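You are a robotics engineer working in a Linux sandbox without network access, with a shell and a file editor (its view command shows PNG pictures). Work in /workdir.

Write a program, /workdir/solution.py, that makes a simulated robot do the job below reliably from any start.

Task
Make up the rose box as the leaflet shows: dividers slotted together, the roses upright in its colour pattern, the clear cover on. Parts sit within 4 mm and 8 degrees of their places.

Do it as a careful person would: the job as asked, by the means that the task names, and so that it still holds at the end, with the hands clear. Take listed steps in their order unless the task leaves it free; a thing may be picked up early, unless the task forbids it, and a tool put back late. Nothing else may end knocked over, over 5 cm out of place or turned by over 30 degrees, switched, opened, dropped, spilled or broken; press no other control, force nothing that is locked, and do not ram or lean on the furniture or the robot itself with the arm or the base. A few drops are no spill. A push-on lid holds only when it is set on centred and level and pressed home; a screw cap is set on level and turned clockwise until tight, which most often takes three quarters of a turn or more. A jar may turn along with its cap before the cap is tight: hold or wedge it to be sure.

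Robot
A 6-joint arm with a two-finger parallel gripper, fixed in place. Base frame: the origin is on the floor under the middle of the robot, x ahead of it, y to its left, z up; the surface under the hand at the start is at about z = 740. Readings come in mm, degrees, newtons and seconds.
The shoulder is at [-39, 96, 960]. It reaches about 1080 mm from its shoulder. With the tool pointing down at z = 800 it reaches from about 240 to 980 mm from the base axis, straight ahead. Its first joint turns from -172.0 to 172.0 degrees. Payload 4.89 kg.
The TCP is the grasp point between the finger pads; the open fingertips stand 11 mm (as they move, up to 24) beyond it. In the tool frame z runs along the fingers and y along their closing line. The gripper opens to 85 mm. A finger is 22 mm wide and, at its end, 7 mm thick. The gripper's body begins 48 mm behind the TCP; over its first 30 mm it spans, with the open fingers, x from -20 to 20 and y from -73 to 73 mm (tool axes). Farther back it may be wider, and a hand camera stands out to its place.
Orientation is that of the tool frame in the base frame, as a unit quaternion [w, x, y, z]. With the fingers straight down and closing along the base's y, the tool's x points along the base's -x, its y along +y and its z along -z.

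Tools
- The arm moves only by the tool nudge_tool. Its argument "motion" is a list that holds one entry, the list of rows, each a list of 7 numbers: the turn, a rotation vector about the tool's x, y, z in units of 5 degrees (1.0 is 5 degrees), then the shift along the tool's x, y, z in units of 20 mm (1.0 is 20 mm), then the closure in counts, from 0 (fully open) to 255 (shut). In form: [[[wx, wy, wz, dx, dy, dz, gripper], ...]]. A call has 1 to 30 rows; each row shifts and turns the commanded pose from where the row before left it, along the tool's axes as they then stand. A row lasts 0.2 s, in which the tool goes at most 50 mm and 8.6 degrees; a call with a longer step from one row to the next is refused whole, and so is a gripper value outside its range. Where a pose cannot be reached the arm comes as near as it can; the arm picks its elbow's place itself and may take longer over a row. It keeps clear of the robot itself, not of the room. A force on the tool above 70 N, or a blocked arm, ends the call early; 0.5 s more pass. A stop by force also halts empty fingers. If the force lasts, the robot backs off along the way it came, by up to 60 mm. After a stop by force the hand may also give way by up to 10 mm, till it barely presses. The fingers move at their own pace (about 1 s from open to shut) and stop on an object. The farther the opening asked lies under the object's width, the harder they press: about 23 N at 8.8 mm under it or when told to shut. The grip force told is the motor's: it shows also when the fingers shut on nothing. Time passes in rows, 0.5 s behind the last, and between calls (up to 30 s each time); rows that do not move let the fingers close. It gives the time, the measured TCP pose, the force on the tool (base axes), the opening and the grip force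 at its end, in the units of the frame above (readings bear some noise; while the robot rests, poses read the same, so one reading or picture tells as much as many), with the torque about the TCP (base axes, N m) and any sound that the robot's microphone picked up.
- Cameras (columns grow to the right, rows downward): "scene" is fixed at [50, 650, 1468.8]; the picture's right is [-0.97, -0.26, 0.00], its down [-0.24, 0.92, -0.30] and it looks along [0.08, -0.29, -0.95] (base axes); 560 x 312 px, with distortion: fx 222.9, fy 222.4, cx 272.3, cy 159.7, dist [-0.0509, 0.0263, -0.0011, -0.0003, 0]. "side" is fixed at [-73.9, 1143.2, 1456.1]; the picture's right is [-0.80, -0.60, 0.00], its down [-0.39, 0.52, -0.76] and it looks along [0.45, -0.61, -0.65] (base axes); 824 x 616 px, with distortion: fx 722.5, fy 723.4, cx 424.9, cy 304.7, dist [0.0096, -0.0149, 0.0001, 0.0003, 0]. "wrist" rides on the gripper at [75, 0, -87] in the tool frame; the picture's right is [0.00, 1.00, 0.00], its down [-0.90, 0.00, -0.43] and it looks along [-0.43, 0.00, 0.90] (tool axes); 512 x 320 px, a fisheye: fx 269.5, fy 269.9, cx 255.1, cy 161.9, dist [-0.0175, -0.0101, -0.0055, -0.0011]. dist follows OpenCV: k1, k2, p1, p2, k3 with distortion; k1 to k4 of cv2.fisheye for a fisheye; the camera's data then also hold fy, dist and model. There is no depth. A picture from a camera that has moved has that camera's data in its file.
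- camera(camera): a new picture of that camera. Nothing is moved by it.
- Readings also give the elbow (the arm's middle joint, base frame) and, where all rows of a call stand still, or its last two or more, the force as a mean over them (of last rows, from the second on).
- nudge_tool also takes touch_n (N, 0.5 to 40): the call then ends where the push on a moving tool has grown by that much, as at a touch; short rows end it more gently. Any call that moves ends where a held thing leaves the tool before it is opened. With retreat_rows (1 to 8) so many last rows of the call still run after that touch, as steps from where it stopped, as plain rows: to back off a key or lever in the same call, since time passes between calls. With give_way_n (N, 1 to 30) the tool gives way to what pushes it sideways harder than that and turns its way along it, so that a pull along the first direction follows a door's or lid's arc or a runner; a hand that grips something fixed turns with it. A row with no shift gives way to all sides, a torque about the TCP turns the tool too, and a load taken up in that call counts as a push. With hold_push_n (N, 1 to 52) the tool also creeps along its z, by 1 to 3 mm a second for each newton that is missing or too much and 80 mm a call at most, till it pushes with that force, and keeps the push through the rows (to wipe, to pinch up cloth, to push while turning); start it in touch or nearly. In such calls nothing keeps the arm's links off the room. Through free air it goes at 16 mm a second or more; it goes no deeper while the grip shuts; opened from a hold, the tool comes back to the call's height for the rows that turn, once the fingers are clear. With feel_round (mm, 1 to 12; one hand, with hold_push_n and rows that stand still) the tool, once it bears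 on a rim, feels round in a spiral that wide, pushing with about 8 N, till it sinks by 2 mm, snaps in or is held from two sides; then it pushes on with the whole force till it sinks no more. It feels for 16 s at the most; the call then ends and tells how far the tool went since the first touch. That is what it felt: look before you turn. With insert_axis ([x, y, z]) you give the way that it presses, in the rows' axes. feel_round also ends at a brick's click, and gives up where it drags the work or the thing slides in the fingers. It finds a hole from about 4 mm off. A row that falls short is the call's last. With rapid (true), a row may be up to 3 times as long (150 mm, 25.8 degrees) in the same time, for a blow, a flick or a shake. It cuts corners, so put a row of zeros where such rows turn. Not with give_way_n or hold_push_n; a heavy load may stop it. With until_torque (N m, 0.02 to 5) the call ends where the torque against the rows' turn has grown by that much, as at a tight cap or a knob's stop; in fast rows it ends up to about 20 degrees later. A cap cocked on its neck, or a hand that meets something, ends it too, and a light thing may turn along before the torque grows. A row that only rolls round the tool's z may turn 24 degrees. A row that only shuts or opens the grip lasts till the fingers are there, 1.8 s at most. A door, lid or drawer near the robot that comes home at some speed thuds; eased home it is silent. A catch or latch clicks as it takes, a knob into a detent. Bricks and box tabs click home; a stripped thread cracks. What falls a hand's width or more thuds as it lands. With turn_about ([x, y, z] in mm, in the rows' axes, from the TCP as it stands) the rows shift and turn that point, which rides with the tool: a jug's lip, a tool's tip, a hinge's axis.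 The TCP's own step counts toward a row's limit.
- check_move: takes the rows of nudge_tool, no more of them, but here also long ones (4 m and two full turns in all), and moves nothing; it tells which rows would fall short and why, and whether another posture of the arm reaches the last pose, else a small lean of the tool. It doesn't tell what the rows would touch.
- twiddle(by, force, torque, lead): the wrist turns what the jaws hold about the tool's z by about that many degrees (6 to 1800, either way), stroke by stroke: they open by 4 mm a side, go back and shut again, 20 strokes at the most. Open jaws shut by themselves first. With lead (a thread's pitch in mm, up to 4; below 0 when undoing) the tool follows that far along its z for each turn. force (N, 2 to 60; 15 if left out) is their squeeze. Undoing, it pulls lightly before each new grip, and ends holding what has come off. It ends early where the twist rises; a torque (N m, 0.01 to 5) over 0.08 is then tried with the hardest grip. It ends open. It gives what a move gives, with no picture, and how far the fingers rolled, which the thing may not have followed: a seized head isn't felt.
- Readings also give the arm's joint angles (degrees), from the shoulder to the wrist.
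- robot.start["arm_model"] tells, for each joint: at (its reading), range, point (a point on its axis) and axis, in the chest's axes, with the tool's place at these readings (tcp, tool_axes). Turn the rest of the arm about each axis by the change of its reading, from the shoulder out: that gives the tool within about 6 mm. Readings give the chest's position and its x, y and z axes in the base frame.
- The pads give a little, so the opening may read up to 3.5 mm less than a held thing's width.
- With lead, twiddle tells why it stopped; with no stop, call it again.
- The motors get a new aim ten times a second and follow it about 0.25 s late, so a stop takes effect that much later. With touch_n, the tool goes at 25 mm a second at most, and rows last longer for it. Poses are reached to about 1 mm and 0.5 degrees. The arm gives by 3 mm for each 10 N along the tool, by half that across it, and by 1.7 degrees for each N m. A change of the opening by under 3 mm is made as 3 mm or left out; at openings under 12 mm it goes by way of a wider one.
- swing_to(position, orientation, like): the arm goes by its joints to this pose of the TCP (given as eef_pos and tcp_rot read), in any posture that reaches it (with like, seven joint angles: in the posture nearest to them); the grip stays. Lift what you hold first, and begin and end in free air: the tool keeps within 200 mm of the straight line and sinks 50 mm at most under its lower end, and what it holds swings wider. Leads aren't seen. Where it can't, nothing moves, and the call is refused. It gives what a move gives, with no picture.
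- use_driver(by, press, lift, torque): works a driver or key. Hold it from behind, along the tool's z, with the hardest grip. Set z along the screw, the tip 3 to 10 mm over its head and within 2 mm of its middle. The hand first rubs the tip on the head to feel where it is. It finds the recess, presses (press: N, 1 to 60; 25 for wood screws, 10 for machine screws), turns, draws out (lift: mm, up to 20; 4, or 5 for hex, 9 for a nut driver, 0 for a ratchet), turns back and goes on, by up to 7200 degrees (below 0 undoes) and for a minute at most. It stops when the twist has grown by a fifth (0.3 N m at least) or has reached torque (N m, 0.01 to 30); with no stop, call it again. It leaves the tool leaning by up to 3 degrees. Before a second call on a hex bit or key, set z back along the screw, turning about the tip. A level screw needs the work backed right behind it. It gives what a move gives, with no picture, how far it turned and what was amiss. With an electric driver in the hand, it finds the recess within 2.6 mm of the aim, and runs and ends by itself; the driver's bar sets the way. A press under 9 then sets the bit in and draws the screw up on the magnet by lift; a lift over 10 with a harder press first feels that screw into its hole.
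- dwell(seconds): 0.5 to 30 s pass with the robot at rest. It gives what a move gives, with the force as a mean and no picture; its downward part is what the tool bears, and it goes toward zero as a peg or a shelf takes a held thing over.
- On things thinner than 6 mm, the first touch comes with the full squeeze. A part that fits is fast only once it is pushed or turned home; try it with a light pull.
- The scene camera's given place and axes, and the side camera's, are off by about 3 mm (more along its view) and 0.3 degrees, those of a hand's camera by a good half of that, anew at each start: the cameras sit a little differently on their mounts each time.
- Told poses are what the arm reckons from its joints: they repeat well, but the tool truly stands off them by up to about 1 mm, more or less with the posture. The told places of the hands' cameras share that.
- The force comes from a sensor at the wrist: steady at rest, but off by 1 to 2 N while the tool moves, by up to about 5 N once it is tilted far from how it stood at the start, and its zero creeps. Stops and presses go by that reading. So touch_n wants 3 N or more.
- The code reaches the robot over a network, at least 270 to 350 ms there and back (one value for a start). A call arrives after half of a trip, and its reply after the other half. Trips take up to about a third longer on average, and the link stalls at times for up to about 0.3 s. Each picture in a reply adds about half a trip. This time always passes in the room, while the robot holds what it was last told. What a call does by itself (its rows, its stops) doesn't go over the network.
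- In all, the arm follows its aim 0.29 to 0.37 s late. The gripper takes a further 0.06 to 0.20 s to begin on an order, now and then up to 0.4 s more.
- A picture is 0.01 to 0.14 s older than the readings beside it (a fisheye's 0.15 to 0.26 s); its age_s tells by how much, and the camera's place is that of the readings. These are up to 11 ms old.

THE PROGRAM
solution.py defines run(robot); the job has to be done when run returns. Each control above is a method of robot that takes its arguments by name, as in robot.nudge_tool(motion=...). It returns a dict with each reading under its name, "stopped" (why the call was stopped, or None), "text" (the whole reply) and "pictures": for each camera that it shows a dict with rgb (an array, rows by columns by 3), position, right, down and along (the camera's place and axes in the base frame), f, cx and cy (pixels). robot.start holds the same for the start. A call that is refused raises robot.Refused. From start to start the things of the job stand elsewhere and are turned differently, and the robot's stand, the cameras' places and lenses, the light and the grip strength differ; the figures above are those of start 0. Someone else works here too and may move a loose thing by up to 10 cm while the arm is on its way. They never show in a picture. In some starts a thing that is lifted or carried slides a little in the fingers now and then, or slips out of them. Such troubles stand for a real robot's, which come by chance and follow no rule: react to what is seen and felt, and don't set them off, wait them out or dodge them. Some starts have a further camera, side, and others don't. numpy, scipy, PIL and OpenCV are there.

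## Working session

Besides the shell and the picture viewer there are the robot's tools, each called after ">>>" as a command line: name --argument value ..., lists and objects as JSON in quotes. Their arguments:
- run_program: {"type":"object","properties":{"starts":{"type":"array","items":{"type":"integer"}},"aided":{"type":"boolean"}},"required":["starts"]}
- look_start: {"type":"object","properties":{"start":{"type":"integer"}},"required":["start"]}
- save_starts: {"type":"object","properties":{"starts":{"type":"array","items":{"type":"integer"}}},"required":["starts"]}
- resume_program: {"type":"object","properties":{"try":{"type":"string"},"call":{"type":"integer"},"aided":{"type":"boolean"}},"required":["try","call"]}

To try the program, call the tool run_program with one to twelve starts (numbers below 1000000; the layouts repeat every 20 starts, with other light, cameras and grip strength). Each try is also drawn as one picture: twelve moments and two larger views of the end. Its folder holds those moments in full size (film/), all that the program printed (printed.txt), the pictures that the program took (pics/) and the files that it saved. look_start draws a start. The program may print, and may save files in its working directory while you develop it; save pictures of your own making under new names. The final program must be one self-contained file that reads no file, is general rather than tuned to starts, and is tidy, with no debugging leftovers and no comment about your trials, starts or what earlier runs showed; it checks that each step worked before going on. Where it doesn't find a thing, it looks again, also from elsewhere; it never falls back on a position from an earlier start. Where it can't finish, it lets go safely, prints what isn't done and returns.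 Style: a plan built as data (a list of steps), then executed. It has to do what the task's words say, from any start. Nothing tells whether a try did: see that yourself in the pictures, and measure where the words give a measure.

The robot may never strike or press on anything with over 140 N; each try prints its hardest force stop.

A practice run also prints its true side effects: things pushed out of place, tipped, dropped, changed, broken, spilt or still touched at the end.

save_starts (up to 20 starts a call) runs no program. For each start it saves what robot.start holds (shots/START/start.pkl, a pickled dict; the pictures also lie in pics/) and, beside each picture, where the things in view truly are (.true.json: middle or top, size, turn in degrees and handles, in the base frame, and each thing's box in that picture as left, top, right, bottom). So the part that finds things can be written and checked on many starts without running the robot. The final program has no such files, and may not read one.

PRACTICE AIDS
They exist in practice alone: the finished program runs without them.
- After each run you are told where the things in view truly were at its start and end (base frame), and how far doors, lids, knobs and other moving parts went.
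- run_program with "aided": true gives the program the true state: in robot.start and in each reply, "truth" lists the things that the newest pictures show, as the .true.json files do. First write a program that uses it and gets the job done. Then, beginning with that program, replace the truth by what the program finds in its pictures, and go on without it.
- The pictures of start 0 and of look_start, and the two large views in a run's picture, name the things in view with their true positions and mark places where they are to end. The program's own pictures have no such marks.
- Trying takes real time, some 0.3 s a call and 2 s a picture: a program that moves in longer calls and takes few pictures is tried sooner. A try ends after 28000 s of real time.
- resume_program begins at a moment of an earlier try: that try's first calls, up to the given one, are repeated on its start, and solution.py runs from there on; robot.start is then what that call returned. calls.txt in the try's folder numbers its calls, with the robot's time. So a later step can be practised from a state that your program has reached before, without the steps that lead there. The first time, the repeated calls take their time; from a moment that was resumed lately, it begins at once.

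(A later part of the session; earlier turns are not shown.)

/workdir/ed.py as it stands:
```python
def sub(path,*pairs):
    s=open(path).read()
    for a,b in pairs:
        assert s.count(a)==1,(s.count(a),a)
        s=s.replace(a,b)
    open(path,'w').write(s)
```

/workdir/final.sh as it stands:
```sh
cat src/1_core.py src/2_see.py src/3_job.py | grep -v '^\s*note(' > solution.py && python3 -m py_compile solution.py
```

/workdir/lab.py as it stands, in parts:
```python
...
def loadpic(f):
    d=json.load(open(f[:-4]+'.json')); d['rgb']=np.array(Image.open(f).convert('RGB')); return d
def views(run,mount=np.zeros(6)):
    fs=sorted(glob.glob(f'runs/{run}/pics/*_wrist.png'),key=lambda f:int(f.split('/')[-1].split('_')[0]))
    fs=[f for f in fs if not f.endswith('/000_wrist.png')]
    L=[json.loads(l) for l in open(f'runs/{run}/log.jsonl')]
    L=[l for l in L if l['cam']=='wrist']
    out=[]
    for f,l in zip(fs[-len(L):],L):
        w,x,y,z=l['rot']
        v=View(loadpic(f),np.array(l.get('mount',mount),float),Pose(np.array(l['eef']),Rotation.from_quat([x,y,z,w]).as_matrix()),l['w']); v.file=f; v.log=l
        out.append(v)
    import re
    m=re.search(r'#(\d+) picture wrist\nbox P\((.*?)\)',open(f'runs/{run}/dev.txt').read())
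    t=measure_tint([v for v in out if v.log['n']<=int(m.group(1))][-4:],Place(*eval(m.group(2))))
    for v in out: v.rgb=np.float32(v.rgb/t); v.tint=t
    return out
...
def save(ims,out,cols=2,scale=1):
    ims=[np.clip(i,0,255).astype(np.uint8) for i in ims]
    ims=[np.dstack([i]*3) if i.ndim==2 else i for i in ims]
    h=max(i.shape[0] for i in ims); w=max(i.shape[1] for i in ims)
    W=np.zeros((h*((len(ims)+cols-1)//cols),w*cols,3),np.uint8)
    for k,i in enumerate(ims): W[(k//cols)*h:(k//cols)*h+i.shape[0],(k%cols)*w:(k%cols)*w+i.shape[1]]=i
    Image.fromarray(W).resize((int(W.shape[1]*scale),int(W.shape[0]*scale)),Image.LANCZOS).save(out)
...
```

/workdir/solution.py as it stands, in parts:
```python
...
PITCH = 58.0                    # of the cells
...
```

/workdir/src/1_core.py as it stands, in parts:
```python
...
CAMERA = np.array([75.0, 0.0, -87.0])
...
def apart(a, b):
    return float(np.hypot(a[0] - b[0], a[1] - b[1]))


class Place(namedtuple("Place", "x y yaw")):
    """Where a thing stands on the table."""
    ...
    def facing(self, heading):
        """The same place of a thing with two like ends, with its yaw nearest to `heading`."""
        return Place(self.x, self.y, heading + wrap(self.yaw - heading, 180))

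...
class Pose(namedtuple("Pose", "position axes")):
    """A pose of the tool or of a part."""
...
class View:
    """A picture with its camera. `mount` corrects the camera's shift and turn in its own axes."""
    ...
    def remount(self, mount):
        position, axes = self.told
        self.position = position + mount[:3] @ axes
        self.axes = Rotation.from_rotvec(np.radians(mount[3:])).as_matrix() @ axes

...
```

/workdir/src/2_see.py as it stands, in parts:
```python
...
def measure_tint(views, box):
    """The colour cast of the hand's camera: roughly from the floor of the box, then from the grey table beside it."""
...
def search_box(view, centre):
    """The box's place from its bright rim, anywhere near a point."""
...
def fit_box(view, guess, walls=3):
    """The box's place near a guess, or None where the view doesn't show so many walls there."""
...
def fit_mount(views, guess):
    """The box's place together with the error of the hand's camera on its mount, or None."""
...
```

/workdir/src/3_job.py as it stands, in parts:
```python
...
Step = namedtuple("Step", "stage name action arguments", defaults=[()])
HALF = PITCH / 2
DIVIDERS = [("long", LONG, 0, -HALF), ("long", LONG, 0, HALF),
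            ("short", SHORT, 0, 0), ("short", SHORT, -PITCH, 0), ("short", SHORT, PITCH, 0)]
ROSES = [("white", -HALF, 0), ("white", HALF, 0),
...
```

View /workdir/o.png

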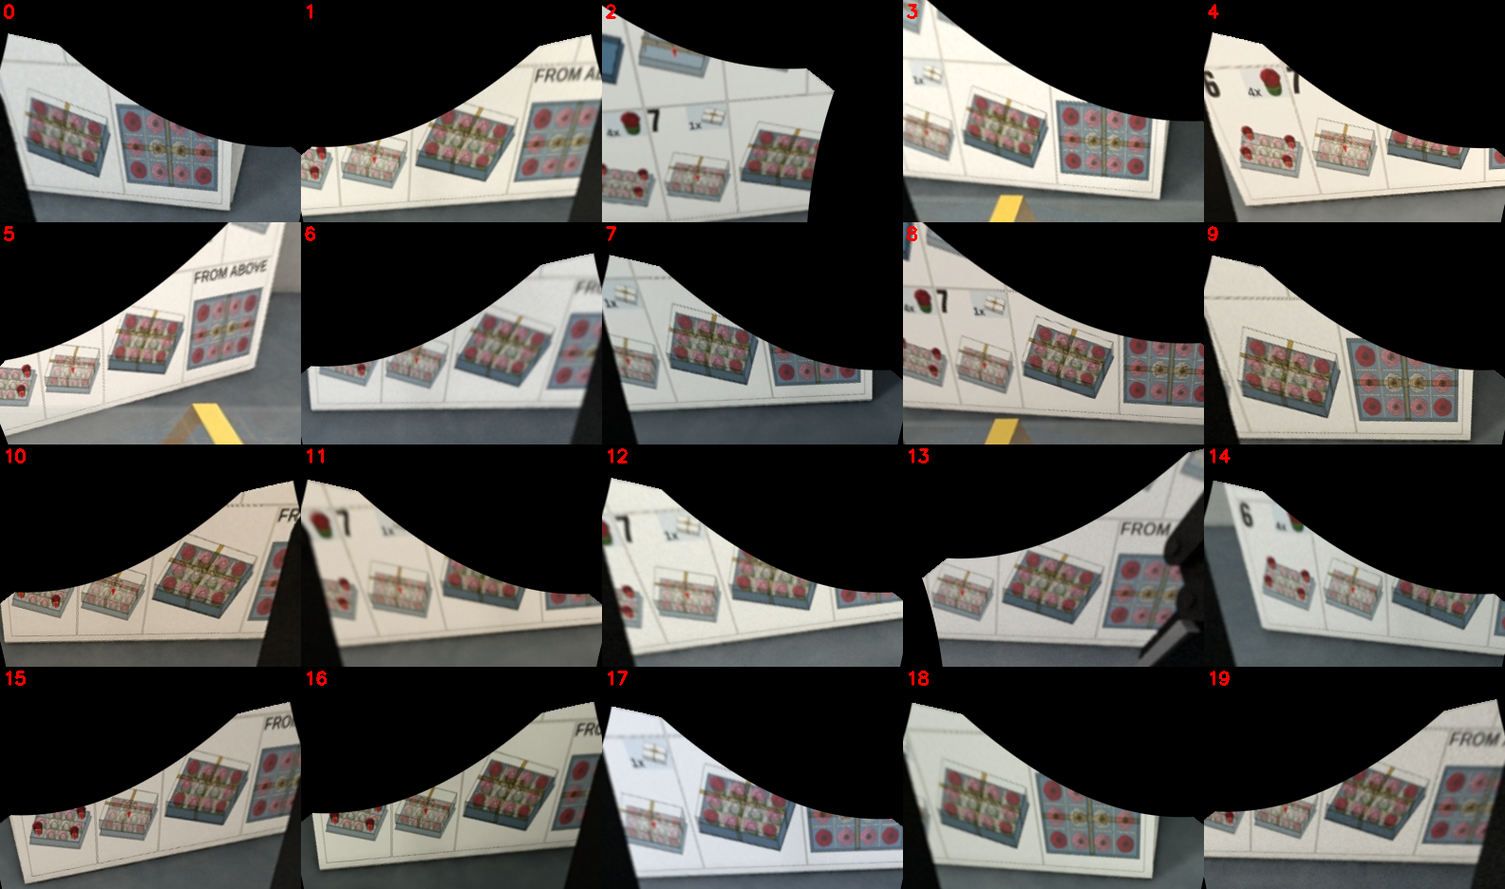

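```bash
cd /workdir && python3 - <<'E'
from ed import sub
sub('src/3_job.py',('''HALF = PITCH / 2
DIVIDERS''','''HALF = PITCH / 2
# The parts in the leaflet's order, each with its place along and across the box.
DIVIDERS'''))
E
sh final.sh && python3 unused.py && cp -r src src_v36 && cp solution.py final_v36.py && tail -62 solution.py
```

```text
unused ['run']
[]
            raise Setback("the cover is out of reach")
        self.take_cover(cover, way)
        outward = arm.outward(place)
        spin = np.clip(wrap(outward - arm.aim.heading), -25, 25)
        goals = [Place(*(place.at() - 70 * direction(outward + by))[:2], place.yaw + part * spin)
                 for by in (0, 20, -20, 40, -40) for part in (1, 0)]
        goal = max(goals, key=lambda goal: min(self.gap_to_box(goal), 30))
        arm.move(arm.aim.along_with(place.pose(), goal.pose(2)), 6, touch=20)
        self.let_go()
        self.cover = goal


# ---------------------------------------------------------------- the plan

Step = namedtuple("Step", "stage name action arguments", defaults=[()])
HALF = PITCH / 2
# The parts in the leaflet's order, each with its place along and across the box.
DIVIDERS = [("long", LONG, 0, -HALF), ("long", LONG, 0, HALF),
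            ("short", SHORT, 0, 0), ("short", SHORT, -PITCH, 0), ("short", SHORT, PITCH, 0)]
ROSES = [("white", -HALF, 0), ("white", HALF, 0),
         ("pink", -HALF, -PITCH), ("pink", -3 * HALF, 0), ("pink", HALF, -PITCH),
         ("pink", -HALF, PITCH), ("pink", 3 * HALF, 0), ("pink", HALF, PITCH),
         ("red", -3 * HALF, -PITCH), ("red", -3 * HALF, PITCH), ("red", 3 * HALF, -PITCH), ("red", 3 * HALF, PITCH)]
PLAN = [
    Step("start", "find the box", Job.find_box),
    Step("start", "find the parts", Job.survey),
    Step("dividers", "stand fallen dividers up", Job.right_dividers),
    *(Step("dividers", f"slot in a {name} divider", Job.slot_divider, slot) for name, *slot in DIVIDERS),
    Step("roses", "clear stray roses", Job.clear_strays),
    *(Step("roses", f"set a {rose[0]} rose", Job.set_rose, rose) for rose in ROSES),
    Step("cover", "keep the box open", Job.uncover_box),
    Step("cover", "clear stray roses", Job.clear_strays),
    *(Step("cover", f"check a {rose[0]} rose", Job.set_rose, rose) for rose in ROSES),
    Step("cover", "put the cover on", Job.put_cover_on),
]
ATTEMPTS = 5


def carry_out(job, plan):
    """Work through the plan, and go over a stage again after a setback. Gives the steps that are left."""
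    index, setbacks, stages = 0, Counter(), [step.stage for step in plan]
    while index < len(plan):
        step = plan[index]
        try:
            step.action(job, *step.arguments)
            index += 1
        except (Setback, ValueError) as setback:    # the latter from a fit that has nothing to go by
            print(f"{step.name}: {setback}")
            job.recover()
            setbacks[index] += 1
            if setbacks[index] == ATTEMPTS:
                break
            index = stages.index(step.stage)
    return plan[index:]


def run(robot):
    job = Job(robot)
    left = carry_out(job, PLAN)
    job.recover(SURVEY)
    if left:
        print("Not done:", "; ".join(dict.fromkeys(step.name for step in left)))
```

>>> run_program --starts '[288,291,292,293,294,297,298,299,300,305,310,316]'

```text
start 288: the program ran to its end; ended at 815 s after 481 calls; force stops 0; side effects: none; picture: runs/043_start288/film.png
truly, at the start (base frame, mm): long divider middle [518.0, 710.0, 766.0], turned -90.0 degrees; long divider middle [544.0, 710.0, 766.0], turned -90.0 degrees; short divider middle [440.0, 710.0, 766.0], turned -90.0 degrees; short divider middle [466.0, 710.0, 766.0], turned -90.0 degrees; short divider middle [492.0, 710.0, 766.0], turned -90.0 degrees; red paper rose middle [262.0, 679.0, 777.0], turned -90.0 degrees; pink paper rose middle [386.0, 741.0, 777.0], turned -90.0 degrees; pink paper rose middle [233.0, 550.0, 777.0], turned -167.0 degrees; red paper rose middle [265.0, 357.0, 777.0], turned 128.0 degrees; pink paper rose middle [324.0, 679.0, 777.0], turned -90.0 degrees; white paper rose middle [262.0, 741.0, 777.0], turned -90.0 degrees; white paper rose middle [386.0, 803.0, 777.0], turned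 -90.0 degrees; pink paper rose middle [262.0, 617.0, 777.0], turned -90.0 degrees; red paper rose middle [235.0, 431.0, 777.0], turned -134.0 degrees; pink paper rose middle [324.0, 741.0, 777.0], turned -90.0 degrees; pink paper rose middle [262.0, 803.0, 777.0], turned -90.0 degrees
truly, at the end (base frame, mm): long divider middle [451.0, 424.0, 771.0], turned -90.0 degrees; long divider middle [393.0, 424.0, 771.0], turned -90.0 degrees; short divider middle [422.0, 482.0, 771.0], turned 180.0 degrees; short divider middle [422.0, 366.0, 771.0], turned -180.0 degrees; short divider middle [422.0, 424.0, 771.0], turned -180.0 degrees; red paper rose middle [363.0, 511.0, 782.0], turned -75.0 degrees; pink paper rose middle [363.0, 396.0, 782.0], turned -135.0 degrees; pink paper rose middle [479.0, 396.0, 782.0], turned 118.0 degrees; red paper rose middle [479.0, 338.0, 782.0], turned 69.0 degrees; pink paper rose middle [479.0, 455.0, 782.0], turned -135.0 degrees; white paper rose middle [421.0, 396.0, 782.0], turned -45.0 degrees; white paper rose middle [420.0, 454.0, 782.0], turned -75.0 degrees; pink paper rose middle [420.0, 338.0, 782.0], turned -74.0 degrees; red paper rose middle [363.0, 338.0, 782.0], turned -119.0 degrees; pink paper rose middle [421.0, 513.0, 782.0], turned -75.0 degrees; pink paper rose middle [362.0, 454.0, 782.0], turned -165.0 degrees

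start 291: the program ran to its end; ended at 1008 s after 577 calls; force stops 0; side effects: none; picture: runs/043_start291/film.png
truly, at the start (base frame, mm): long divider middle [518.0, 710.0, 766.0], turned -90.0 degrees; long divider middle [544.0, 710.0, 766.0], turned -90.0 degrees; short divider middle [440.0, 710.0, 766.0], turned -90.0 degrees; short divider middle [466.0, 710.0, 766.0], turned -90.0 degrees; short divider middle [492.0, 710.0, 766.0], turned -90.0 degrees; red paper rose middle [233.0, 444.0, 777.0], turned -36.0 degrees; pink paper rose middle [386.0, 741.0, 777.0], turned -90.0 degrees; pink paper rose middle [324.0, 803.0, 777.0], turned -90.0 degrees; red paper rose middle [245.0, 357.0, 777.0], turned 10.0 degrees; pink paper rose middle [232.0, 641.0, 777.0], turned -149.0 degrees; white paper rose middle [262.0, 741.0, 777.0], turned -90.0 degrees; white paper rose middle [386.0, 803.0, 777.0], turned -90.0 degrees; pink paper rose middle [266.0, 538.0, 777.0], turned 124.0 degrees; red paper rose middle [386.0, 679.0, 777.0], turned -90.0 degrees; pink paper rose middle [457.0, 876.0, 760.0], turned -5.0 degrees; pink paper rose middle [262.0, 803.0, 777.0], turned -90.0 degrees
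truly, at the end (base frame, mm): long divider middle [453.0, 425.0, 771.0], turned -90.0 degrees; long divider middle [395.0, 425.0, 771.0], turned -90.0 degrees; short divider middle [423.0, 483.0, 771.0], turned 180.0 degrees; short divider middle [424.0, 368.0, 771.0], turned -180.0 degrees; short divider middle [424.0, 425.0, 771.0], turned 180.0 degrees; red paper rose middle [482.0, 338.0, 782.0], turned -110.0 degrees; pink paper rose middle [481.0, 455.0, 782.0], turned -150.0 degrees; pink paper rose middle [365.0, 397.0, 782.0], turned -135.0 degrees; red paper rose middle [366.0, 340.0, 782.0], turned 45.0 degrees; pink paper rose middle [424.0, 339.0, 782.0], turned -135.0 degrees; white paper rose middle [423.0, 397.0, 782.0], turned -75.0 degrees; white paper rose middle [423.0, 455.0, 782.0], turned -45.0 degrees; pink paper rose middle [482.0, 397.0, 782.0], turned 47.0 degrees; red paper rose middle [482.0, 513.0, 782.0], turned -49.0 degrees; pink paper rose middle [367.0, 454.0, 782.0], turned -103.0 degrees; pink paper rose middle [424.0, 513.0, 782.0], turned -75.0 degrees
set a pink rose: the part isn't in the fingers

start 292: the program ran to its end; ended at 642 s after 337 calls; force stops 0; side effects: none; picture: runs/043_start292/film.png
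truly, at the start (base frame, mm): long divider middle [568.0, 710.0, 766.0], turned -90.0 degrees; long divider middle [594.0, 710.0, 766.0], turned -90.0 degrees; short divider middle [490.0, 710.0, 766.0], turned -90.0 degrees; short divider middle [516.0, 710.0, 766.0], turned -90.0 degrees; short divider middle [542.0, 710.0, 766.0], turned -90.0 degrees; red paper rose middle [312.0, 679.0, 777.0], turned -90.0 degrees; pink paper rose middle [436.0, 741.0, 777.0], turned -90.0 degrees; pink paper rose middle [373.0, 753.0, 777.0], turned -89.0 degrees; red paper rose middle [436.0, 617.0, 777.0], turned -90.0 degrees; pink paper rose middle [374.0, 679.0, 777.0], turned -90.0 degrees; white paper rose middle [312.0, 741.0, 777.0], turned -90.0 degrees; white paper rose middle [436.0, 803.0, 777.0], turned -90.0 degrees; pink paper rose middle [321.0, 530.0, 777.0], turned 89.0 degrees; red paper rose middle [510.0, 880.0, 760.0], turned -2.0 degrees; pink paper rose middle [333.0, 446.0, 777.0], turned 161.0 degrees; pink paper rose middle [312.0, 803.0, 777.0], turned -90.0 degrees
truly, at the end (base frame, mm): long divider middle [503.0, 425.0, 771.0], turned -90.0 degrees; long divider middle [445.0, 425.0, 771.0], turned -90.0 degrees; short divider middle [474.0, 483.0, 771.0], turned -180.0 degrees; short divider middle [474.0, 367.0, 771.0], turned -180.0 degrees; short divider middle [474.0, 425.0, 771.0], turned 180.0 degrees; red paper rose middle [312.0, 679.0, 777.0], turned -90.0 degrees; pink paper rose middle [436.0, 741.0, 777.0], turned -90.0 degrees; pink paper rose middle [373.0, 753.0, 777.0], turned -89.0 degrees; red paper rose middle [436.0, 617.0, 777.0], turned -90.0 degrees; pink paper rose middle [374.0, 679.0, 777.0], turned -90.0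 degrees; white paper rose middle [474.0, 395.0, 782.0], turned -150.0 degrees; white paper rose middle [413.0, 783.0, 777.0], turned -96.0 degrees; pink paper rose middle [321.0, 530.0, 777.0], turned 89.0 degrees; red paper rose middle [510.0, 880.0, 760.0], turned -2.0 degrees; pink paper rose middle [333.0, 446.0, 777.0], turned 161.0 degrees; pink paper rose middle [312.0, 803.0, 777.0], turned -90.0 degrees
set a white rose: the part isn't in the fingers
set a white rose: there is no way to grip the rose
set a white rose: there is no way to grip the rose
set a white rose: there is no way to grip the rose
set a white rose: there is no way to grip the rose
Not done: set a white rose; set a pink rose; set a red rose; keep the box open; clear stray roses; check a white rose; check a pink rose; check a red rose; put the cover on

start 293: the program ran to its end; ended at 1283 s after 697 calls; force stops 0; side effects: none; picture: runs/043_start293/film.png
truly, at the start (base frame, mm): long divider middle [518.0, 710.0, 766.0], turned -90.0 degrees; long divider middle [544.0, 710.0, 766.0], turned -90.0 degrees; short divider middle [440.0, 710.0, 766.0], turned -90.0 degrees; short divider middle [466.0, 710.0, 766.0], turned -90.0 degrees; short divider middle [492.0, 710.0, 766.0], turned -90.0 degrees; red paper rose middle [262.0, 679.0, 777.0], turned -90.0 degrees; pink paper rose middle [386.0, 741.0, 777.0], turned -90.0 degrees; pink paper rose middle [324.0, 803.0, 777.0], turned -90.0 degrees; red paper rose middle [398.0, 667.0, 777.0], turned 161.0 degrees; pink paper rose middle [263.0, 470.0, 777.0], turned -101.0 degrees; white paper rose middle [262.0, 741.0, 777.0], turned -90.0 degrees; white paper rose middle [386.0, 803.0, 777.0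], turned -90.0 degrees; pink paper rose middle [241.0, 575.0, 777.0], turned -29.0 degrees; red paper rose middle [249.0, 361.0, 777.0], turned 150.0 degrees; pink paper rose middle [324.0, 741.0, 777.0], turned -90.0 degrees; pink paper rose middle [262.0, 803.0, 777.0], turned -90.0 degrees
truly, at the end (base frame, mm): long divider middle [455.0, 439.0, 771.0], turned -90.0 degrees; long divider middle [397.0, 439.0, 771.0], turned -90.0 degrees; short divider middle [426.0, 496.0, 771.0], turned -180.0 degrees; short divider middle [427.0, 380.0, 771.0], turned -180.0 degrees; short divider middle [427.0, 439.0, 771.0], turned -180.0 degrees; red paper rose middle [367.0, 525.0, 782.0], turned -74.0 degrees; pink paper rose middle [484.0, 468.0, 782.0], turned -134.0 degrees; pink paper rose middle [426.0, 526.0, 782.0], turned -45.0 degrees; red paper rose middle [484.0, 526.0, 782.0], turned -165.0 degrees; pink paper rose middle [485.0, 409.0, 782.0], turned -165.0 degrees; white paper rose middle [426.0, 410.0, 782.0], turned -45.0 degrees; white paper rose middle [426.0, 467.0, 782.0], turned -44.0 degrees; pink paper rose middle [427.0, 351.0, 782.0], turned 121.0 degrees; red paper rose middle [485.0, 352.0, 782.0], turned -2.0 degrees; pink paper rose middle [368.0, 409.0, 782.0], turned -164.0 degrees; pink paper rose middle [369.0, 467.0, 782.0], turned -165.0 degrees
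put the cover on: the cover doesn't go down over the box
check a pink rose: the fingers met something on the way down

start 294: the program ran to its end; ended at 801 s after 459 calls; force stops 0; side effects: none; picture: runs/043_start294/film.png
truly, at the start (base frame, mm): long divider middle [518.0, 660.0, 766.0], turned -90.0 degrees; long divider middle [544.0, 660.0, 766.0], turned -90.0 degrees; short divider middle [440.0, 660.0, 766.0], turned -90.0 degrees; short divider middle [466.0, 660.0, 766.0], turned -90.0 degrees; short divider middle [492.0, 660.0, 766.0], turned -90.0 degrees; red paper rose middle [262.0, 629.0, 777.0], turned -90.0 degrees; pink paper rose middle [386.0, 691.0, 777.0], turned -90.0 degrees; pink paper rose middle [293.0, 463.0, 777.0], turned -91.0 degrees; red paper rose middle [386.0, 567.0, 777.0], turned -90.0 degrees; pink paper rose middle [324.0, 629.0, 777.0], turned -90.0 degrees; white paper rose middle [262.0, 691.0, 777.0], turned -90.0 degrees; white paper rose middle [386.0, 753.0, 777.0], turned -90.0 degrees; pink paper rose middle [234.0, 329.0, 777.0], turned 3.0 degrees; red paper rose middle [386.0, 629.0, 777.0], turned -90.0 degrees; pink paper rose middle [324.0, 691.0, 777.0], turned -90.0 degrees; pink paper rose middle [300.0, 780.0, 777.0], turned 116.0 degrees
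truly, at the end (base frame, mm): long divider middle [453.0, 376.0, 771.0], turned -90.0 degrees; long divider middle [395.0, 375.0, 771.0], turned -90.0 degrees; short divider middle [423.0, 433.0, 771.0], turned -180.0 degrees; short divider middle [424.0, 318.0, 771.0], turned -180.0 degrees; short divider middle [424.0, 375.0, 771.0], turned -180.0 degrees; red paper rose middle [365.0, 462.0, 782.0], turned -75.0 degrees; pink paper rose middle [366.0, 347.0, 782.0], turned -135.0 degrees; pink paper rose middle [482.0, 347.0, 782.0], turned -121.0 degrees; red paper rose middle [480.0, 288.0, 782.0], turned -149.0 degrees; pink paper rose middle [482.0, 405.0, 782.0], turned -135.0 degrees; white paper rose middle [422.0, 346.0, 782.0], turned -135.0 degrees; white paper rose middle [424.0, 405.0, 782.0], turned -60.0 degrees; pink paper rose middle [424.0, 289.0, 782.0], turned 34.0 degrees; red paper rose middle [482.0, 462.0, 782.0], turned -60.0 degrees; pink paper rose middle [424.0, 462.0, 782.0], turned -74.0 degrees; pink paper rose middle [365.0, 405.0, 782.0], turned 43.0 degrees

start 297: the program ran to its end; ended at 1040 s after 617 calls; force stops 0; side effects: none; picture: runs/043_start297/film.png
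truly, at the start (base frame, mm): long divider middle [568.0, 660.0, 766.0], turned -90.0 degrees; long divider middle [594.0, 660.0, 766.0], turned -90.0 degrees; short divider middle [490.0, 660.0, 766.0], turned -90.0 degrees; short divider middle [516.0, 660.0, 766.0], turned -90.0 degrees; short divider middle [542.0, 660.0, 766.0], turned -90.0 degrees; red paper rose middle [312.0, 629.0, 777.0], turned -90.0 degrees; pink paper rose middle [436.0, 691.0, 777.0], turned -90.0 degrees; pink paper rose middle [374.0, 753.0, 777.0], turned -90.0 degrees; red paper rose middle [284.0, 365.0, 777.0], turned -175.0 degrees; pink paper rose middle [281.0, 431.0, 777.0], turned -57.0 degrees; white paper rose middle [312.0, 691.0, 777.0], turned -90.0 degrees; white paper rose middle [436.0, 753.0, 777.0], turned -90.0 degrees; pink paper rose middle [312.0, 567.0, 777.0], turned -90.0 degrees; red paper rose middle [436.0, 629.0, 777.0], turned -90.0 degrees; pink paper rose middle [374.0, 691.0, 777.0], turned -90.0 degrees; pink paper rose middle [312.0, 753.0, 777.0], turned -90.0 degrees
truly, at the end (base frame, mm): long divider middle [502.0, 376.0, 771.0], turned -90.0 degrees; long divider middle [444.0, 376.0, 771.0], turned -90.0 degrees; short divider middle [473.0, 434.0, 771.0], turned -180.0 degrees; short divider middle [473.0, 318.0, 771.0], turned -180.0 degrees; short divider middle [473.0, 376.0, 771.0], turned 180.0 degrees; red paper rose middle [414.0, 463.0, 782.0], turned -75.0 degrees; pink paper rose middle [530.0, 406.0, 782.0], turned -135.0 degrees; pink paper rose middle [472.0, 464.0, 782.0], turned -45.0 degrees; red paper rose middle [530.0, 290.0, 782.0], turned 126.0 degrees; pink paper rose middle [532.0, 348.0, 782.0], turned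 -117.0 degrees; white paper rose middle [472.0, 348.0, 782.0], turned -135.0 degrees; white paper rose middle [472.0, 407.0, 782.0], turned -45.0 degrees; pink paper rose middle [473.0, 290.0, 782.0], turned -60.0 degrees; red paper rose middle [530.0, 464.0, 782.0], turned -150.0 degrees; pink paper rose middle [414.0, 348.0, 782.0], turned -150.0 degrees; pink paper rose middle [414.0, 406.0, 782.0], turned -165.0 degrees
set a red rose: the part isn't in the fingers
put the cover on: stopped in row 9: the held thing left the tool

start 298: the program ran to its end; ended at 931 s after 443 calls; force stops 0; side effects: none; picture: runs/043_start298/film.png
truly, at the start (base frame, mm): long divider middle [568.0, 660.0, 766.0], turned -90.0 degrees; long divider middle [594.0, 660.0, 766.0], turned -90.0 degrees; short divider middle [490.0, 660.0, 766.0], turned -90.0 degrees; short divider middle [516.0, 660.0, 766.0], turned -90.0 degrees; short divider middle [542.0, 660.0, 766.0], turned -90.0 degrees; red paper rose middle [354.0, 554.0, 777.0], turned -26.0 degrees; pink paper rose middle [436.0, 691.0, 777.0], turned -90.0 degrees; pink paper rose middle [374.0, 753.0, 777.0], turned -90.0 degrees; red paper rose middle [290.0, 566.0, 777.0], turned 179.0 degrees; pink paper rose middle [374.0, 629.0, 777.0], turned -90.0 degrees; white paper rose middle [312.0, 691.0, 777.0], turned -90.0 degrees; white paper rose middle [436.0, 753.0, 777.0], turned -90.0 degrees; pink paper rose middle [322.0, 394.0, 777.0], turned -136.0 degrees; red paper rose middle [436.0, 629.0, 777.0], turned -90.0 degrees; pink paper rose middle [310.0, 464.0, 777.0], turned -166.0 degrees; pink paper rose middle [312.0, 753.0, 777.0], turned -90.0 degrees
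truly, at the end (base frame, mm): long divider middle [526.0, 376.0, 771.0], turned -93.0 degrees; long divider middle [467.0, 378.0, 771.0], turned -93.0 degrees; short divider middle [527.0, 663.0, 766.0], turned -93.0 degrees; short divider middle [536.0, 664.0, 766.0], turned -93.0 degrees; short divider middle [496.0, 377.0, 771.0], turned 177.0 degrees; red paper rose middle [386.0, 565.0, 777.0], turned -29.0 degrees; pink paper rose middle [475.0, 698.0, 777.0], turned -93.0 degrees; pink paper rose middle [416.0, 763.0, 777.0], turned -93.0 degrees; red paper rose middle [323.0, 580.0, 777.0], turned 177.0 degrees; pink paper rose middle [410.0, 639.0, 777.0], turned -93.0 degrees; white paper rose middle [351.0, 704.0, 777.0], turned -93.0 degrees; white paper rose middle [478.0, 759.0, 777.0], turned -93.0 degrees; pink paper rose middle [346.0, 407.0, 777.0], turned -139.0 degrees; red paper rose middle [472.0, 636.0, 777.0], turned -93.0 degrees; pink paper rose middle [337.0, 477.0, 777.0], turned -169.0 degrees; pink paper rose middle [354.0, 766.0, 777.0], turned -93.0 degrees
slot in a short divider: the divider's near end doesn't find its slot
stand fallen dividers up: the part isn't in the fingers
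stand fallen dividers up: the part isn't in the fingers
stand fallen dividers up: the part isn't in the fingers
stand fallen dividers up: the part isn't in the fingers
stand fallen dividers up: the part isn't in the fingers
Not done: stand fallen dividers up; slot in a long divider; slot in a short divider; clear stray roses; set a white rose; set a pink rose; set a red rose; keep the box open; check a white rose; check a pink rose; check a red rose; put the cover on

start 299: the program ran to its end; ended at 1267 s after 690 calls; force stops 0; side effects: none; picture: runs/043_start299/film.png
truly, at the start (base frame, mm): long divider middle [713.0, 373.0, 766.0], turned -45.0 degrees; long divider middle [731.0, 392.0, 766.0], turned -45.0 degrees; short divider middle [658.0, 318.0, 766.0], turned -45.0 degrees; short divider middle [676.0, 337.0, 766.0], turned -45.0 degrees; short divider middle [694.0, 355.0, 766.0], turned -45.0 degrees; red paper rose middle [554.0, 170.0, 777.0], turned -45.0 degrees; pink paper rose middle [598.0, 302.0, 777.0], turned -45.0 degrees; pink paper rose middle [510.0, 302.0, 777.0], turned -45.0 degrees; red paper rose middle [685.0, 214.0, 777.0], turned -45.0 degrees; pink paper rose middle [598.0, 214.0, 777.0], turned -45.0 degrees; white paper rose middle [510.0, 214.0, 777.0], turned -45.0 degrees; white paper rose middle [554.0, 346.0, 777.0], turned -45.0 degrees; pink paper rose middle [622.0, 95.0, 777.0], turned -89.0 degrees; red paper rose middle [672.0, 16.0, 777.0], turned 23.0 degrees; pink paper rose middle [658.0, 156.0, 777.0], turned 32.0 degrees; pink paper rose middle [466.0, 258.0, 777.0], turned -45.0 degrees
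truly, at the end (base frame, mm): long divider middle [865.0, 127.0, 771.0], turned 136.0 degrees; long divider middle [824.0, 85.0, 771.0], turned -44.0 degrees; short divider middle [804.0, 147.0, 771.0], turned 45.0 degrees; short divider middle [886.0, 66.0, 771.0], turned 46.0 degrees; short divider middle [845.0, 106.0, 771.0], turned 45.0 degrees; red paper rose middle [741.0, 125.0, 782.0], turned -16.0 degrees; pink paper rose middle [824.0, 45.0, 782.0], turned -29.0 degrees; pink paper rose middle [782.0, 169.0, 782.0], turned -119.0 degrees; red paper rose middle [865.0, 3.0, 782.0], turned -105.0 degrees; pink paper rose middle [864.0, 168.0, 782.0], turned -15.0 degrees; white paper rose middle [865.0, 86.0, 782.0], turned 1.0 degrees; white paper rose middle [824.0, 126.0, 782.0], turned -90.0 degrees; pink paper rose middle [906.0, 45.0, 782.0], turned -150.0 degrees; red paper rose middle [823.0, 209.0, 782.0], turned 68.0 degrees; pink paper rose middle [906.0, 128.0, 782.0], turned 60.0 degrees; pink paper rose middle [783.0, 84.0, 782.0], turned -29.0 degrees
slot in a long divider: stopped in row 4: the held thing left the tool
slot in a long divider: stopped in row 7: the held thing left the tool

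start 300: the program ran to its end; ended at 1140 s after 633 calls; force stops 0; side effects: none; picture: runs/043_start300/film.png
truly, at the start (base frame, mm): long divider middle [518.0, 710.0, 766.0], turned -90.0 degrees; long divider middle [544.0, 710.0, 766.0], turned -90.0 degrees; short divider middle [440.0, 710.0, 766.0], turned -90.0 degrees; short divider middle [466.0, 710.0, 766.0], turned -90.0 degrees; short divider middle [492.0, 710.0, 766.0], turned -90.0 degrees; red paper rose middle [260.0, 529.0, 777.0], turned -12.0 degrees; pink paper rose middle [386.0, 741.0, 777.0], turned -90.0 degrees; pink paper rose middle [314.0, 876.0, 760.0], turned 29.0 degrees; red paper rose middle [386.0, 617.0, 777.0], turned -90.0 degrees; pink paper rose middle [324.0, 679.0, 777.0], turned -90.0 degrees; white paper rose middle [262.0, 741.0, 777.0], turned -90.0 degrees; white paper rose middle [386.0, 803.0, 777.0], turned -90.0 degrees; pink paper rose middle [261.0, 645.0, 777.0], turned 107.0 degrees; red paper rose middle [386.0, 679.0, 777.0], turned -90.0 degrees; pink paper rose middle [263.0, 414.0, 777.0], turned -28.0 degrees; pink paper rose middle [262.0, 803.0, 777.0], turned -90.0 degrees
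truly, at the end (base frame, mm): long divider middle [451.0, 425.0, 771.0], turned -90.0 degrees; long divider middle [393.0, 425.0, 771.0], turned -90.0 degrees; short divider middle [422.0, 483.0, 771.0], turned 180.0 degrees; short divider middle [422.0, 367.0, 771.0], turned -180.0 degrees; short divider middle [422.0, 425.0, 771.0], turned -180.0 degrees; red paper rose middle [481.0, 338.0, 782.0], turned -87.0 degrees; pink paper rose middle [365.0, 396.0, 782.0], turned -150.0 degrees; pink paper rose middle [364.0, 453.0, 782.0], turned 162.0 degrees; red paper rose middle [364.0, 338.0, 782.0], turned -44.0 degrees; pink paper rose middle [423.0, 337.0, 782.0], turned -45.0 degrees; white paper rose middle [423.0, 396.0, 782.0], turned -75.0 degrees; white paper rose middle [423.0, 454.0, 782.0], turned -75.0 degrees; pink paper rose middle [480.0, 455.0, 782.0], turned 33.0 degrees; red paper rose middle [364.0, 513.0, 782.0], turned -60.0 degrees; pink paper rose middle [481.0, 396.0, 782.0], turned -88.0 degrees; pink paper rose middle [423.0, 511.0, 782.0], turned -75.0 degrees
set a pink rose: the part isn't in the fingers

start 305: the program ran to its end; ended at 805 s after 479 calls; force stops 0; side effects: none; picture: runs/043_start305/film.png
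truly, at the start (base frame, mm): long divider middle [768.0, -240.0, 766.0], turned -90.0 degrees; long divider middle [794.0, -240.0, 766.0], turned -90.0 degrees; short divider middle [690.0, -240.0, 766.0], turned -90.0 degrees; short divider middle [716.0, -240.0, 766.0], turned -90.0 degrees; short divider middle [742.0, -240.0, 766.0], turned -90.0 degrees; red paper rose middle [512.0, -271.0, 777.0], turned -90.0 degrees; pink paper rose middle [636.0, -209.0, 777.0], turned -90.0 degrees; pink paper rose middle [574.0, -147.0, 777.0], turned -90.0 degrees; red paper rose middle [636.0, -333.0, 777.0], turned -90.0 degrees; pink paper rose middle [527.0, -465.0, 777.0], turned -170.0 degrees; white paper rose middle [512.0, -209.0, 777.0], turned -90.0 degrees; white paper rose middle [636.0, -147.0, 777.0], turned -90.0 degrees; pink paper rose middle [512.0, -333.0, 777.0], turned -90.0 degrees; red paper rose middle [574.0, -344.0, 777.0], turned 160.0 degrees; pink paper rose middle [574.0, -209.0, 777.0], turned -90.0 degrees; pink paper rose middle [511.0, -135.0, 777.0], turned 32.0 degrees
truly, at the end (base frame, mm): long divider middle [703.0, -524.0, 771.0], turned -90.0 degrees; long divider middle [645.0, -524.0, 771.0], turned -90.0 degrees; short divider middle [674.0, -466.0, 771.0], turned 0.0 degrees; short divider middle [674.0, -582.0, 771.0], turned 0.0 degrees; short divider middle [674.0, -524.0, 771.0], turned 0.0 degrees; red paper rose middle [615.0, -437.0, 782.0], turned -60.0 degrees; pink paper rose middle [732.0, -496.0, 782.0], turned -75.0 degrees; pink paper rose middle [673.0, -439.0, 782.0], turned -165.0 degrees; red paper rose middle [616.0, -611.0, 782.0], turned -150.0 degrees; pink paper rose middle [732.0, -553.0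, 782.0], turned -126.0 degrees; white paper rose middle [673.0, -554.0, 782.0], turned -45.0 degrees; white paper rose middle [673.0, -496.0, 782.0], turned -135.0 degrees; pink paper rose middle [674.0, -611.0, 782.0], turned -135.0 degrees; red paper rose middle [732.0, -437.0, 782.0], turned -167.0 degrees; pink paper rose middle [615.0, -553.0, 782.0], turned -45.0 degrees; pink paper rose middle [615.0, -495.0, 782.0], turned 45.0 degrees

start 310: the program ran to its end; ended at 862 s after 487 calls; force stops 0; side effects: none; picture: runs/043_start310/film.png
truly, at the start (base frame, mm): long divider middle [642.0, 303.0, 766.0], turned -45.0 degrees; long divider middle [660.0, 321.0, 766.0], turned -45.0 degrees; short divider middle [587.0, 247.0, 766.0], turned -45.0 degrees; short divider middle [605.0, 266.0, 766.0], turned -45.0 degrees; short divider middle [624.0, 284.0, 766.0], turned -45.0 degrees; red paper rose middle [477.0, 368.0, 760.0], turned -132.0 degrees; pink paper rose middle [527.0, 231.0, 777.0], turned -45.0 degrees; pink paper rose middle [499.0, 49.0, 777.0], turned 28.0 degrees; red paper rose middle [614.0, 144.0, 777.0], turned -45.0 degrees; pink paper rose middle [527.0, 144.0, 777.0], turned -45.0 degrees; white paper rose middle [439.0, 144.0, 777.0], turned -45.0 degrees; white paper rose middle [483.0, 275.0, 777.0], turned -45.0 degrees; pink paper rose middle [730.0, -165.0, 777.0], turned -105.0 degrees; red paper rose middle [680.0, -112.0, 777.0], turned 141.0 degrees; pink paper rose middle [571.0, 95.0, 777.0], turned -167.0 degrees; pink paper rose middle [395.0, 187.0, 777.0], turned -45.0 degrees
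truly, at the end (base frame, mm): long divider middle [797.0, 55.0, 771.0], turned -45.0 degrees; long divider middle [756.0, 15.0, 771.0], turned -45.0 degrees; short divider middle [735.0, 76.0, 771.0], turned 45.0 degrees; short divider middle [817.0, -6.0, 771.0], turned 45.0 degrees; short divider middle [776.0, 35.0, 771.0], turned 45.0 degrees; red paper rose middle [673.0, 55.0, 782.0], turned -45.0 degrees; pink paper rose middle [715.0, 95.0, 782.0], turned -120.0 degrees; pink paper rose middle [756.0, -26.0, 782.0], turned 71.0 degrees; red paper rose middle [756.0, 138.0, 782.0], turned -15.0 degrees; pink paper rose middle [797.0, 98.0, 782.0], turned -15.0 degrees; white paper rose middle [796.0, 15.0, 782.0], turned 0.0 degrees; white paper rose middle [755.0, 55.0, 782.0], turned -90.0 degrees; pink paper rose middle [838.0, 56.0, 782.0], turned -45.0 degrees; red paper rose middle [796.0, -68.0, 782.0], turned 111.0 degrees; pink paper rose middle [838.0, -27.0, 782.0], turned 150.0 degrees; pink paper rose middle [715.0, 15.0, 782.0], turned -30.0 degrees

start 316: the program ran to its end; ended at 1033 s after 613 calls; force stops 0; side effects: none; picture: runs/043_start316/film.png
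truly, at the start (base frame, mm): long divider middle [340.0, 568.0, 766.0], turned 0.0 degrees; long divider middle [340.0, 594.0, 766.0], turned 0.0 degrees; short divider middle [340.0, 490.0, 766.0], turned 0.0 degrees; short divider middle [340.0, 516.0, 766.0], turned 0.0 degrees; short divider middle [340.0, 542.0, 766.0], turned 0.0 degrees; red paper rose middle [371.0, 312.0, 777.0], turned 0.0 degrees; pink paper rose middle [309.0, 436.0, 777.0], turned 0.0 degrees; pink paper rose middle [247.0, 374.0, 777.0], turned 0.0 degrees; red paper rose middle [433.0, 436.0, 777.0], turned 0.0 degrees; pink paper rose middle [541.0, 296.0, 777.0], turned 115.0 degrees; white paper rose middle [309.0, 312.0, 777.0], turned 0.0 degrees; white paper rose middle [247.0, 436.0, 777.0], turned 0.0 degrees; pink paper rose middle [774.0, 289.0, 777.0], turned 104.0 degrees; red paper rose middle [371.0, 436.0, 777.0], turned 0.0 degrees; pink paper rose middle [309.0, 374.0, 777.0], turned 0.0 degrees; pink paper rose middle [247.0, 312.0, 777.0], turned 0.0 degrees
truly, at the end (base frame, mm): long divider middle [625.0, 503.0, 771.0], turned 0.0 degrees; long divider middle [626.0, 444.0, 771.0], turned 0.0 degrees; short divider middle [567.0, 473.0, 771.0], turned 91.0 degrees; short divider middle [683.0, 474.0, 771.0], turned 91.0 degrees; short divider middle [625.0, 473.0, 771.0], turned 90.0 degrees; red paper rose middle [537.0, 415.0, 782.0], turned -45.0 degrees; pink paper rose middle [712.0, 475.0, 782.0], turned -45.0 degrees; pink paper rose middle [538.0, 473.0, 782.0], turned -60.0 degrees; red paper rose middle [713.0, 416.0, 782.0], turned -44.0 degrees; pink paper rose middle [655.0, 417.0, 782.0], turned 165.0 degrees; white paper rose middle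 [655.0, 473.0, 782.0], turned -45.0 degrees; white paper rose middle [596.0, 473.0, 782.0], turned -44.0 degrees; pink paper rose middle [654.0, 530.0, 782.0], turned 179.0 degrees; red paper rose middle [538.0, 531.0, 782.0], turned 30.0 degrees; pink paper rose middle [595.0, 531.0, 782.0], turned 45.0 degrees; pink paper rose middle [596.0, 415.0, 782.0], turned 30.0 degrees
slot in a short divider: the divider's near end doesn't find its slot
```

```bash
cd /workdir; ls runs/043_start298 runs/043_start298/pics | head -20; cat runs/043_start298/pics/$(ls runs/043_start298/pics | grep json | sed -n 10p); echo; sed -n 95,175p runs/043_start298/calls.txt | tr '\n' ';'
```

```text
runs/043_start298:
calls.txt
film
film.png
pics
printed.txt
solution.py

runs/043_start298/pics:
000_scene.json
000_scene.png
000_side.json
000_side.png
000_wrist.json
000_wrist.png
002_wrist.json
002_wrist.png
005_wrist.json
005_wrist.png
007_wrist.json
{"position": [393.8, 165.5, 1047.8], "right": [-1.0, 0.0075, 0.0007], "down": [0.0071, 0.9037, 0.4281], "along": [0.0026, 0.4281, -0.9037], "f": 269.5, "cx": 255.1, "cy": 161.9, "fy": 269.9, "dist": [-0.0175, -0.0101, -0.0055, -0.0011], "model": "fisheye", "age_s": 0.184}
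95 175.0 s nudge_tool;96 176.8 s nudge_tool;97 179.5 s nudge_tool;98 180.9 s nudge_tool;99 182.8 s nudge_tool;100 183.2 s camera;101 186.8 s nudge_tool;102 187.2 s camera;103 188.8 s nudge_tool;104 189.2 s camera;105 191.3 s nudge_tool;106 193.6 s nudge_tool;107 195.3 s nudge_tool;108 197.5 s nudge_tool;109 199.3 s nudge_tool;110 203.2 s nudge_tool;111 207.4 s nudge_tool;112 207.7 s camera;113 209.2 s nudge_tool;114 211.0 s nudge_tool;115 212.9 s nudge_tool;116 214.5 s nudge_tool;117 216.7 s nudge_tool;118 218.5 s nudge_tool;119 220.3 s nudge_tool;120 221.9 s nudge_tool;121 223.9 s nudge_tool;122 225.6 s nudge_tool;123 227.6 s nudge_tool;124 229.4 s nudge_tool;125 231.4 s nudge_tool;126 233.2 s nudge_tool;127 235.2 s nudge_tool;128 237.0 s nudge_tool;129 239.0 s nudge_tool;130 240.7 s nudge_tool;131 242.8 s nudge_tool;132 244.8 s nudge_tool;133 246.8 s nudge_tool;134 248.6 s nudge_tool;135 254.0 s nudge_tool;136 257.6 s nudge_tool;137 259.0 s nudge_tool;138 260.6 s nudge_tool;139 262.0 s nudge_tool;140 265.4 s nudge_tool;141 265.7 s camera;142 270.2 s nudge_tool;143 270.5 s camera;144 272.8 s nudge_tool;145 273.1 s camera;146 275.2 s nudge_tool;147 275.6 s camera;148 277.9 s nudge_tool;149 278.2 s camera;150 280.6 s nudge_tool;151 281.0 s camera;152 286.4 s nudge_tool;153 286.8 s camera;154 288.9 s nudge_tool;155 289.2 s camera;156 291.4 s nudge_tool;157 291.7 s camera;158 293.8 s nudge_tool;159 294.2 s camera;160 297.7 s nudge_tool;161 298.1 s camera;162 300.2 s nudge_tool;163 300.6 s camera;164 302.7 s nudge_tool;165 303.0 s camera;166 305.1 s nudge_tool;167 305.4 s camera;168 307.8 s nudge_tool;169 308.1 s camera;170 310.2 s nudge_tool;171 310.6 s camera;172 312.7 s nudge_tool;173 313.0 s camera;174 315.1 s nudge_tool;175 315.6 s camera;
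```

View /workdir/runs/043_start298/film.png

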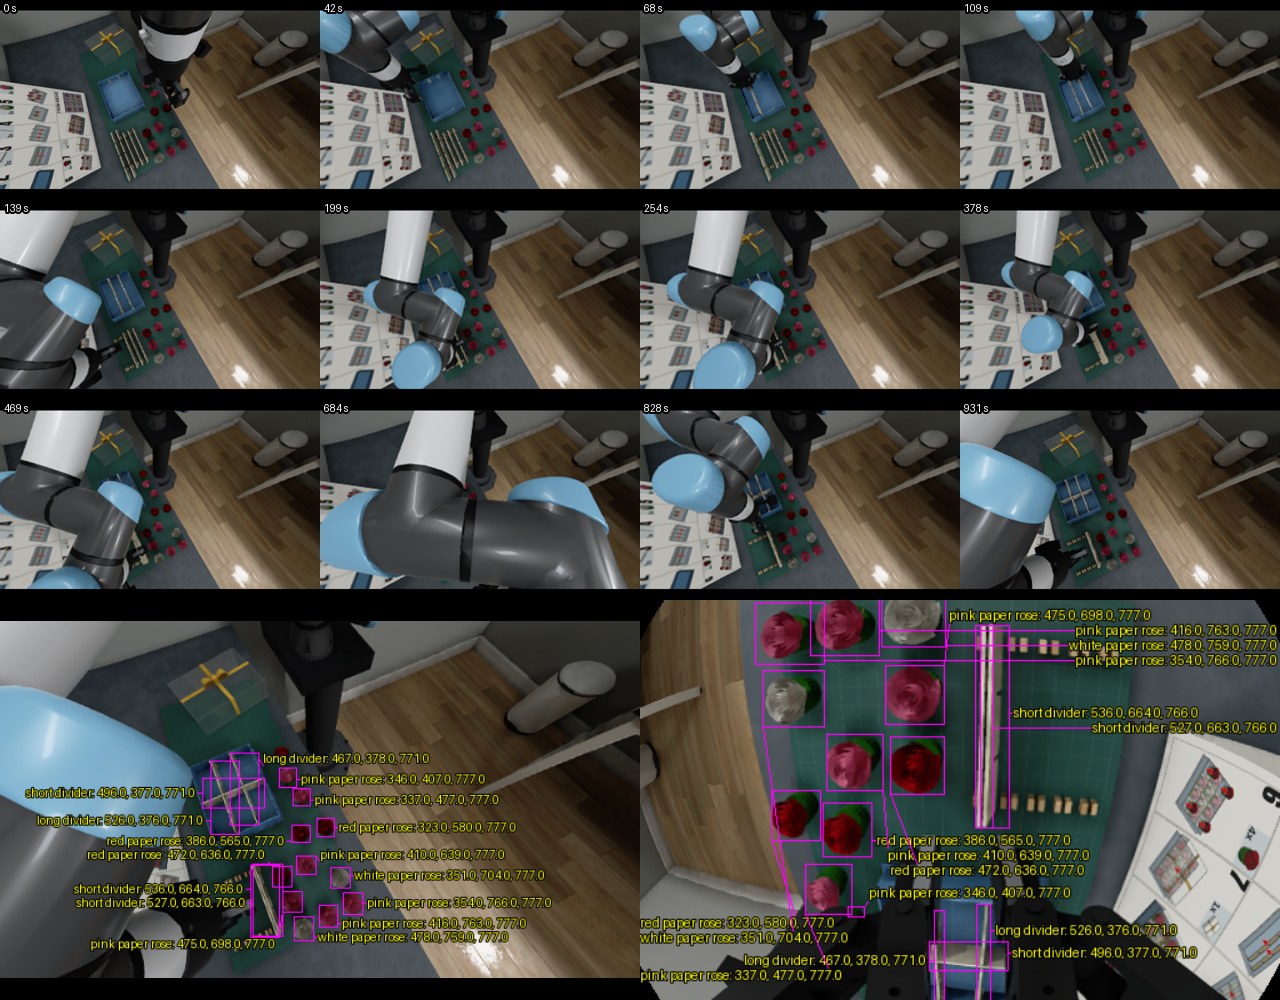

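```bash
cd /workdir && cat > pl.py <<'E'
from lab import *
import lab; lab.note=lambda *a:None
CA=np.array([[0,1,0],[-0.9035,0,-0.4286],[-0.4286,0,0.9035]])
def plain(run,guess):
    V={}
    for f in sorted(glob.glob(f'runs/{run}/pics/*_wrist.png')):
        n=int(f.split('/')[-1].split('_')[0])
        if n==0: continue
        d=loadpic(f); A=np.array([d['right'],d['down'],d['along']]); axes=Rotation.from_matrix(A.T@CA).as_matrix()
        v=View(d,np.zeros(6),Pose(np.array(d['position'])-axes@CAMERA,axes),85); v.n=n; V[n]=v
    cal=list(V.values())[1:5]; box,mount=fit_mount(cal,guess); t=measure_tint(cal,box)
    for v in V.values(): v.remount(mount); v.rgb=np.float32(v.rgb/t)
    return V,box
def show(V,ns,cols=3,scale=0.8,gain=1.3):
    ims=[]
    for n in ns: im=np.clip(V[n].rgb*gain,0,255).astype(np.uint8); cv2.putText(im,str(n),(5,22),0,0.7,(255,255,0),2); ims.append(im)
    save(ims,'o.png',cols,scale)
E
cat > t83.py <<'E'
from pl import *
V,box=plain('043_start298',Place(474,375,90)); print(box)
for n,v in V.items():
    if apart(v.position,box)<200:
        b=fit_box(v,box,2) or fit_box(v,search_box(v,box).facing(90),3)
        if b:
            if apart(b,box)>0.7 : print(n,np.round(b,1))
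            box=b
print(list(V))
show(V,[n for n in V if 95<n<152][:12])
E
python3 t83.py
```

```text
Place(x=np.float64(474.80992025653666), y=np.float64(374.8398697072357), yaw=np.float64(89.83233036226596))
43 [475.  375.3  89.9]
116 [474.4 374.6  89.8]
171 [473.4 372.1  90.2]
187 [473.3 373.1  90.2]
189 [473.3 372.3  90.2]
253 [473.2 373.2  90.2]
256 [473.3 372.2  90.1]
303 [479.6 373.1  89.3]
318 [479.5 374.3  89.5]
320 [479.7 373.   89.3]
367 [485.5 374.3  88.5]
382 [485.7 375.5  88.5]
384 [485.9 374.7  88.6]
430 [491.2 375.7  87.8]
447 [491.5 376.7  87.7]
465 [491.7 375.6  87.8]
471 [491.6 376.6  87.8]
[2, 5, 7, 10, 12, 15, 17, 20, 22, 25, 28, 30, 33, 43, 52, 61, 63, 66, 76, 85, 93, 96, 98, 108, 116, 124, 126, 128, 138, 171, 174, 176, 178, 180, 182, 185, 187, 189, 191, 193, 195, 198, 200, 202, 204, 206, 208, 211, 213, 215, 217, 221, 223, 225, 227, 238, 241, 243, 245, 247, 249, 251, 253, 256, 258, 260, 262, 264, 266, 268, 270, 273, 275, 277, 279, 281, 283, 287, 289, 291, 293, 303, 305, 308, 310, 312, 314, 316, 318, 320, 322, 324, 327, 329, 331, 333, 335, 337, 339, 341, 343, 345, 347, 351, 353, 355, 357, 367, 369, 371, 373, 375, 377, 380, 382, 384, 386, 388, 390, 392, 394, 396, 398, 400, 403, 405, 407, 409, 411, 414, 416, 418, 420, 430, 432, 434, 436, 438, 440, 442, 444, 447, 449, 451, 453, 455, 457, 459, 461, 463, 465, 467, 469, 471, 473, 475, 479, 481, 483, 485]
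```

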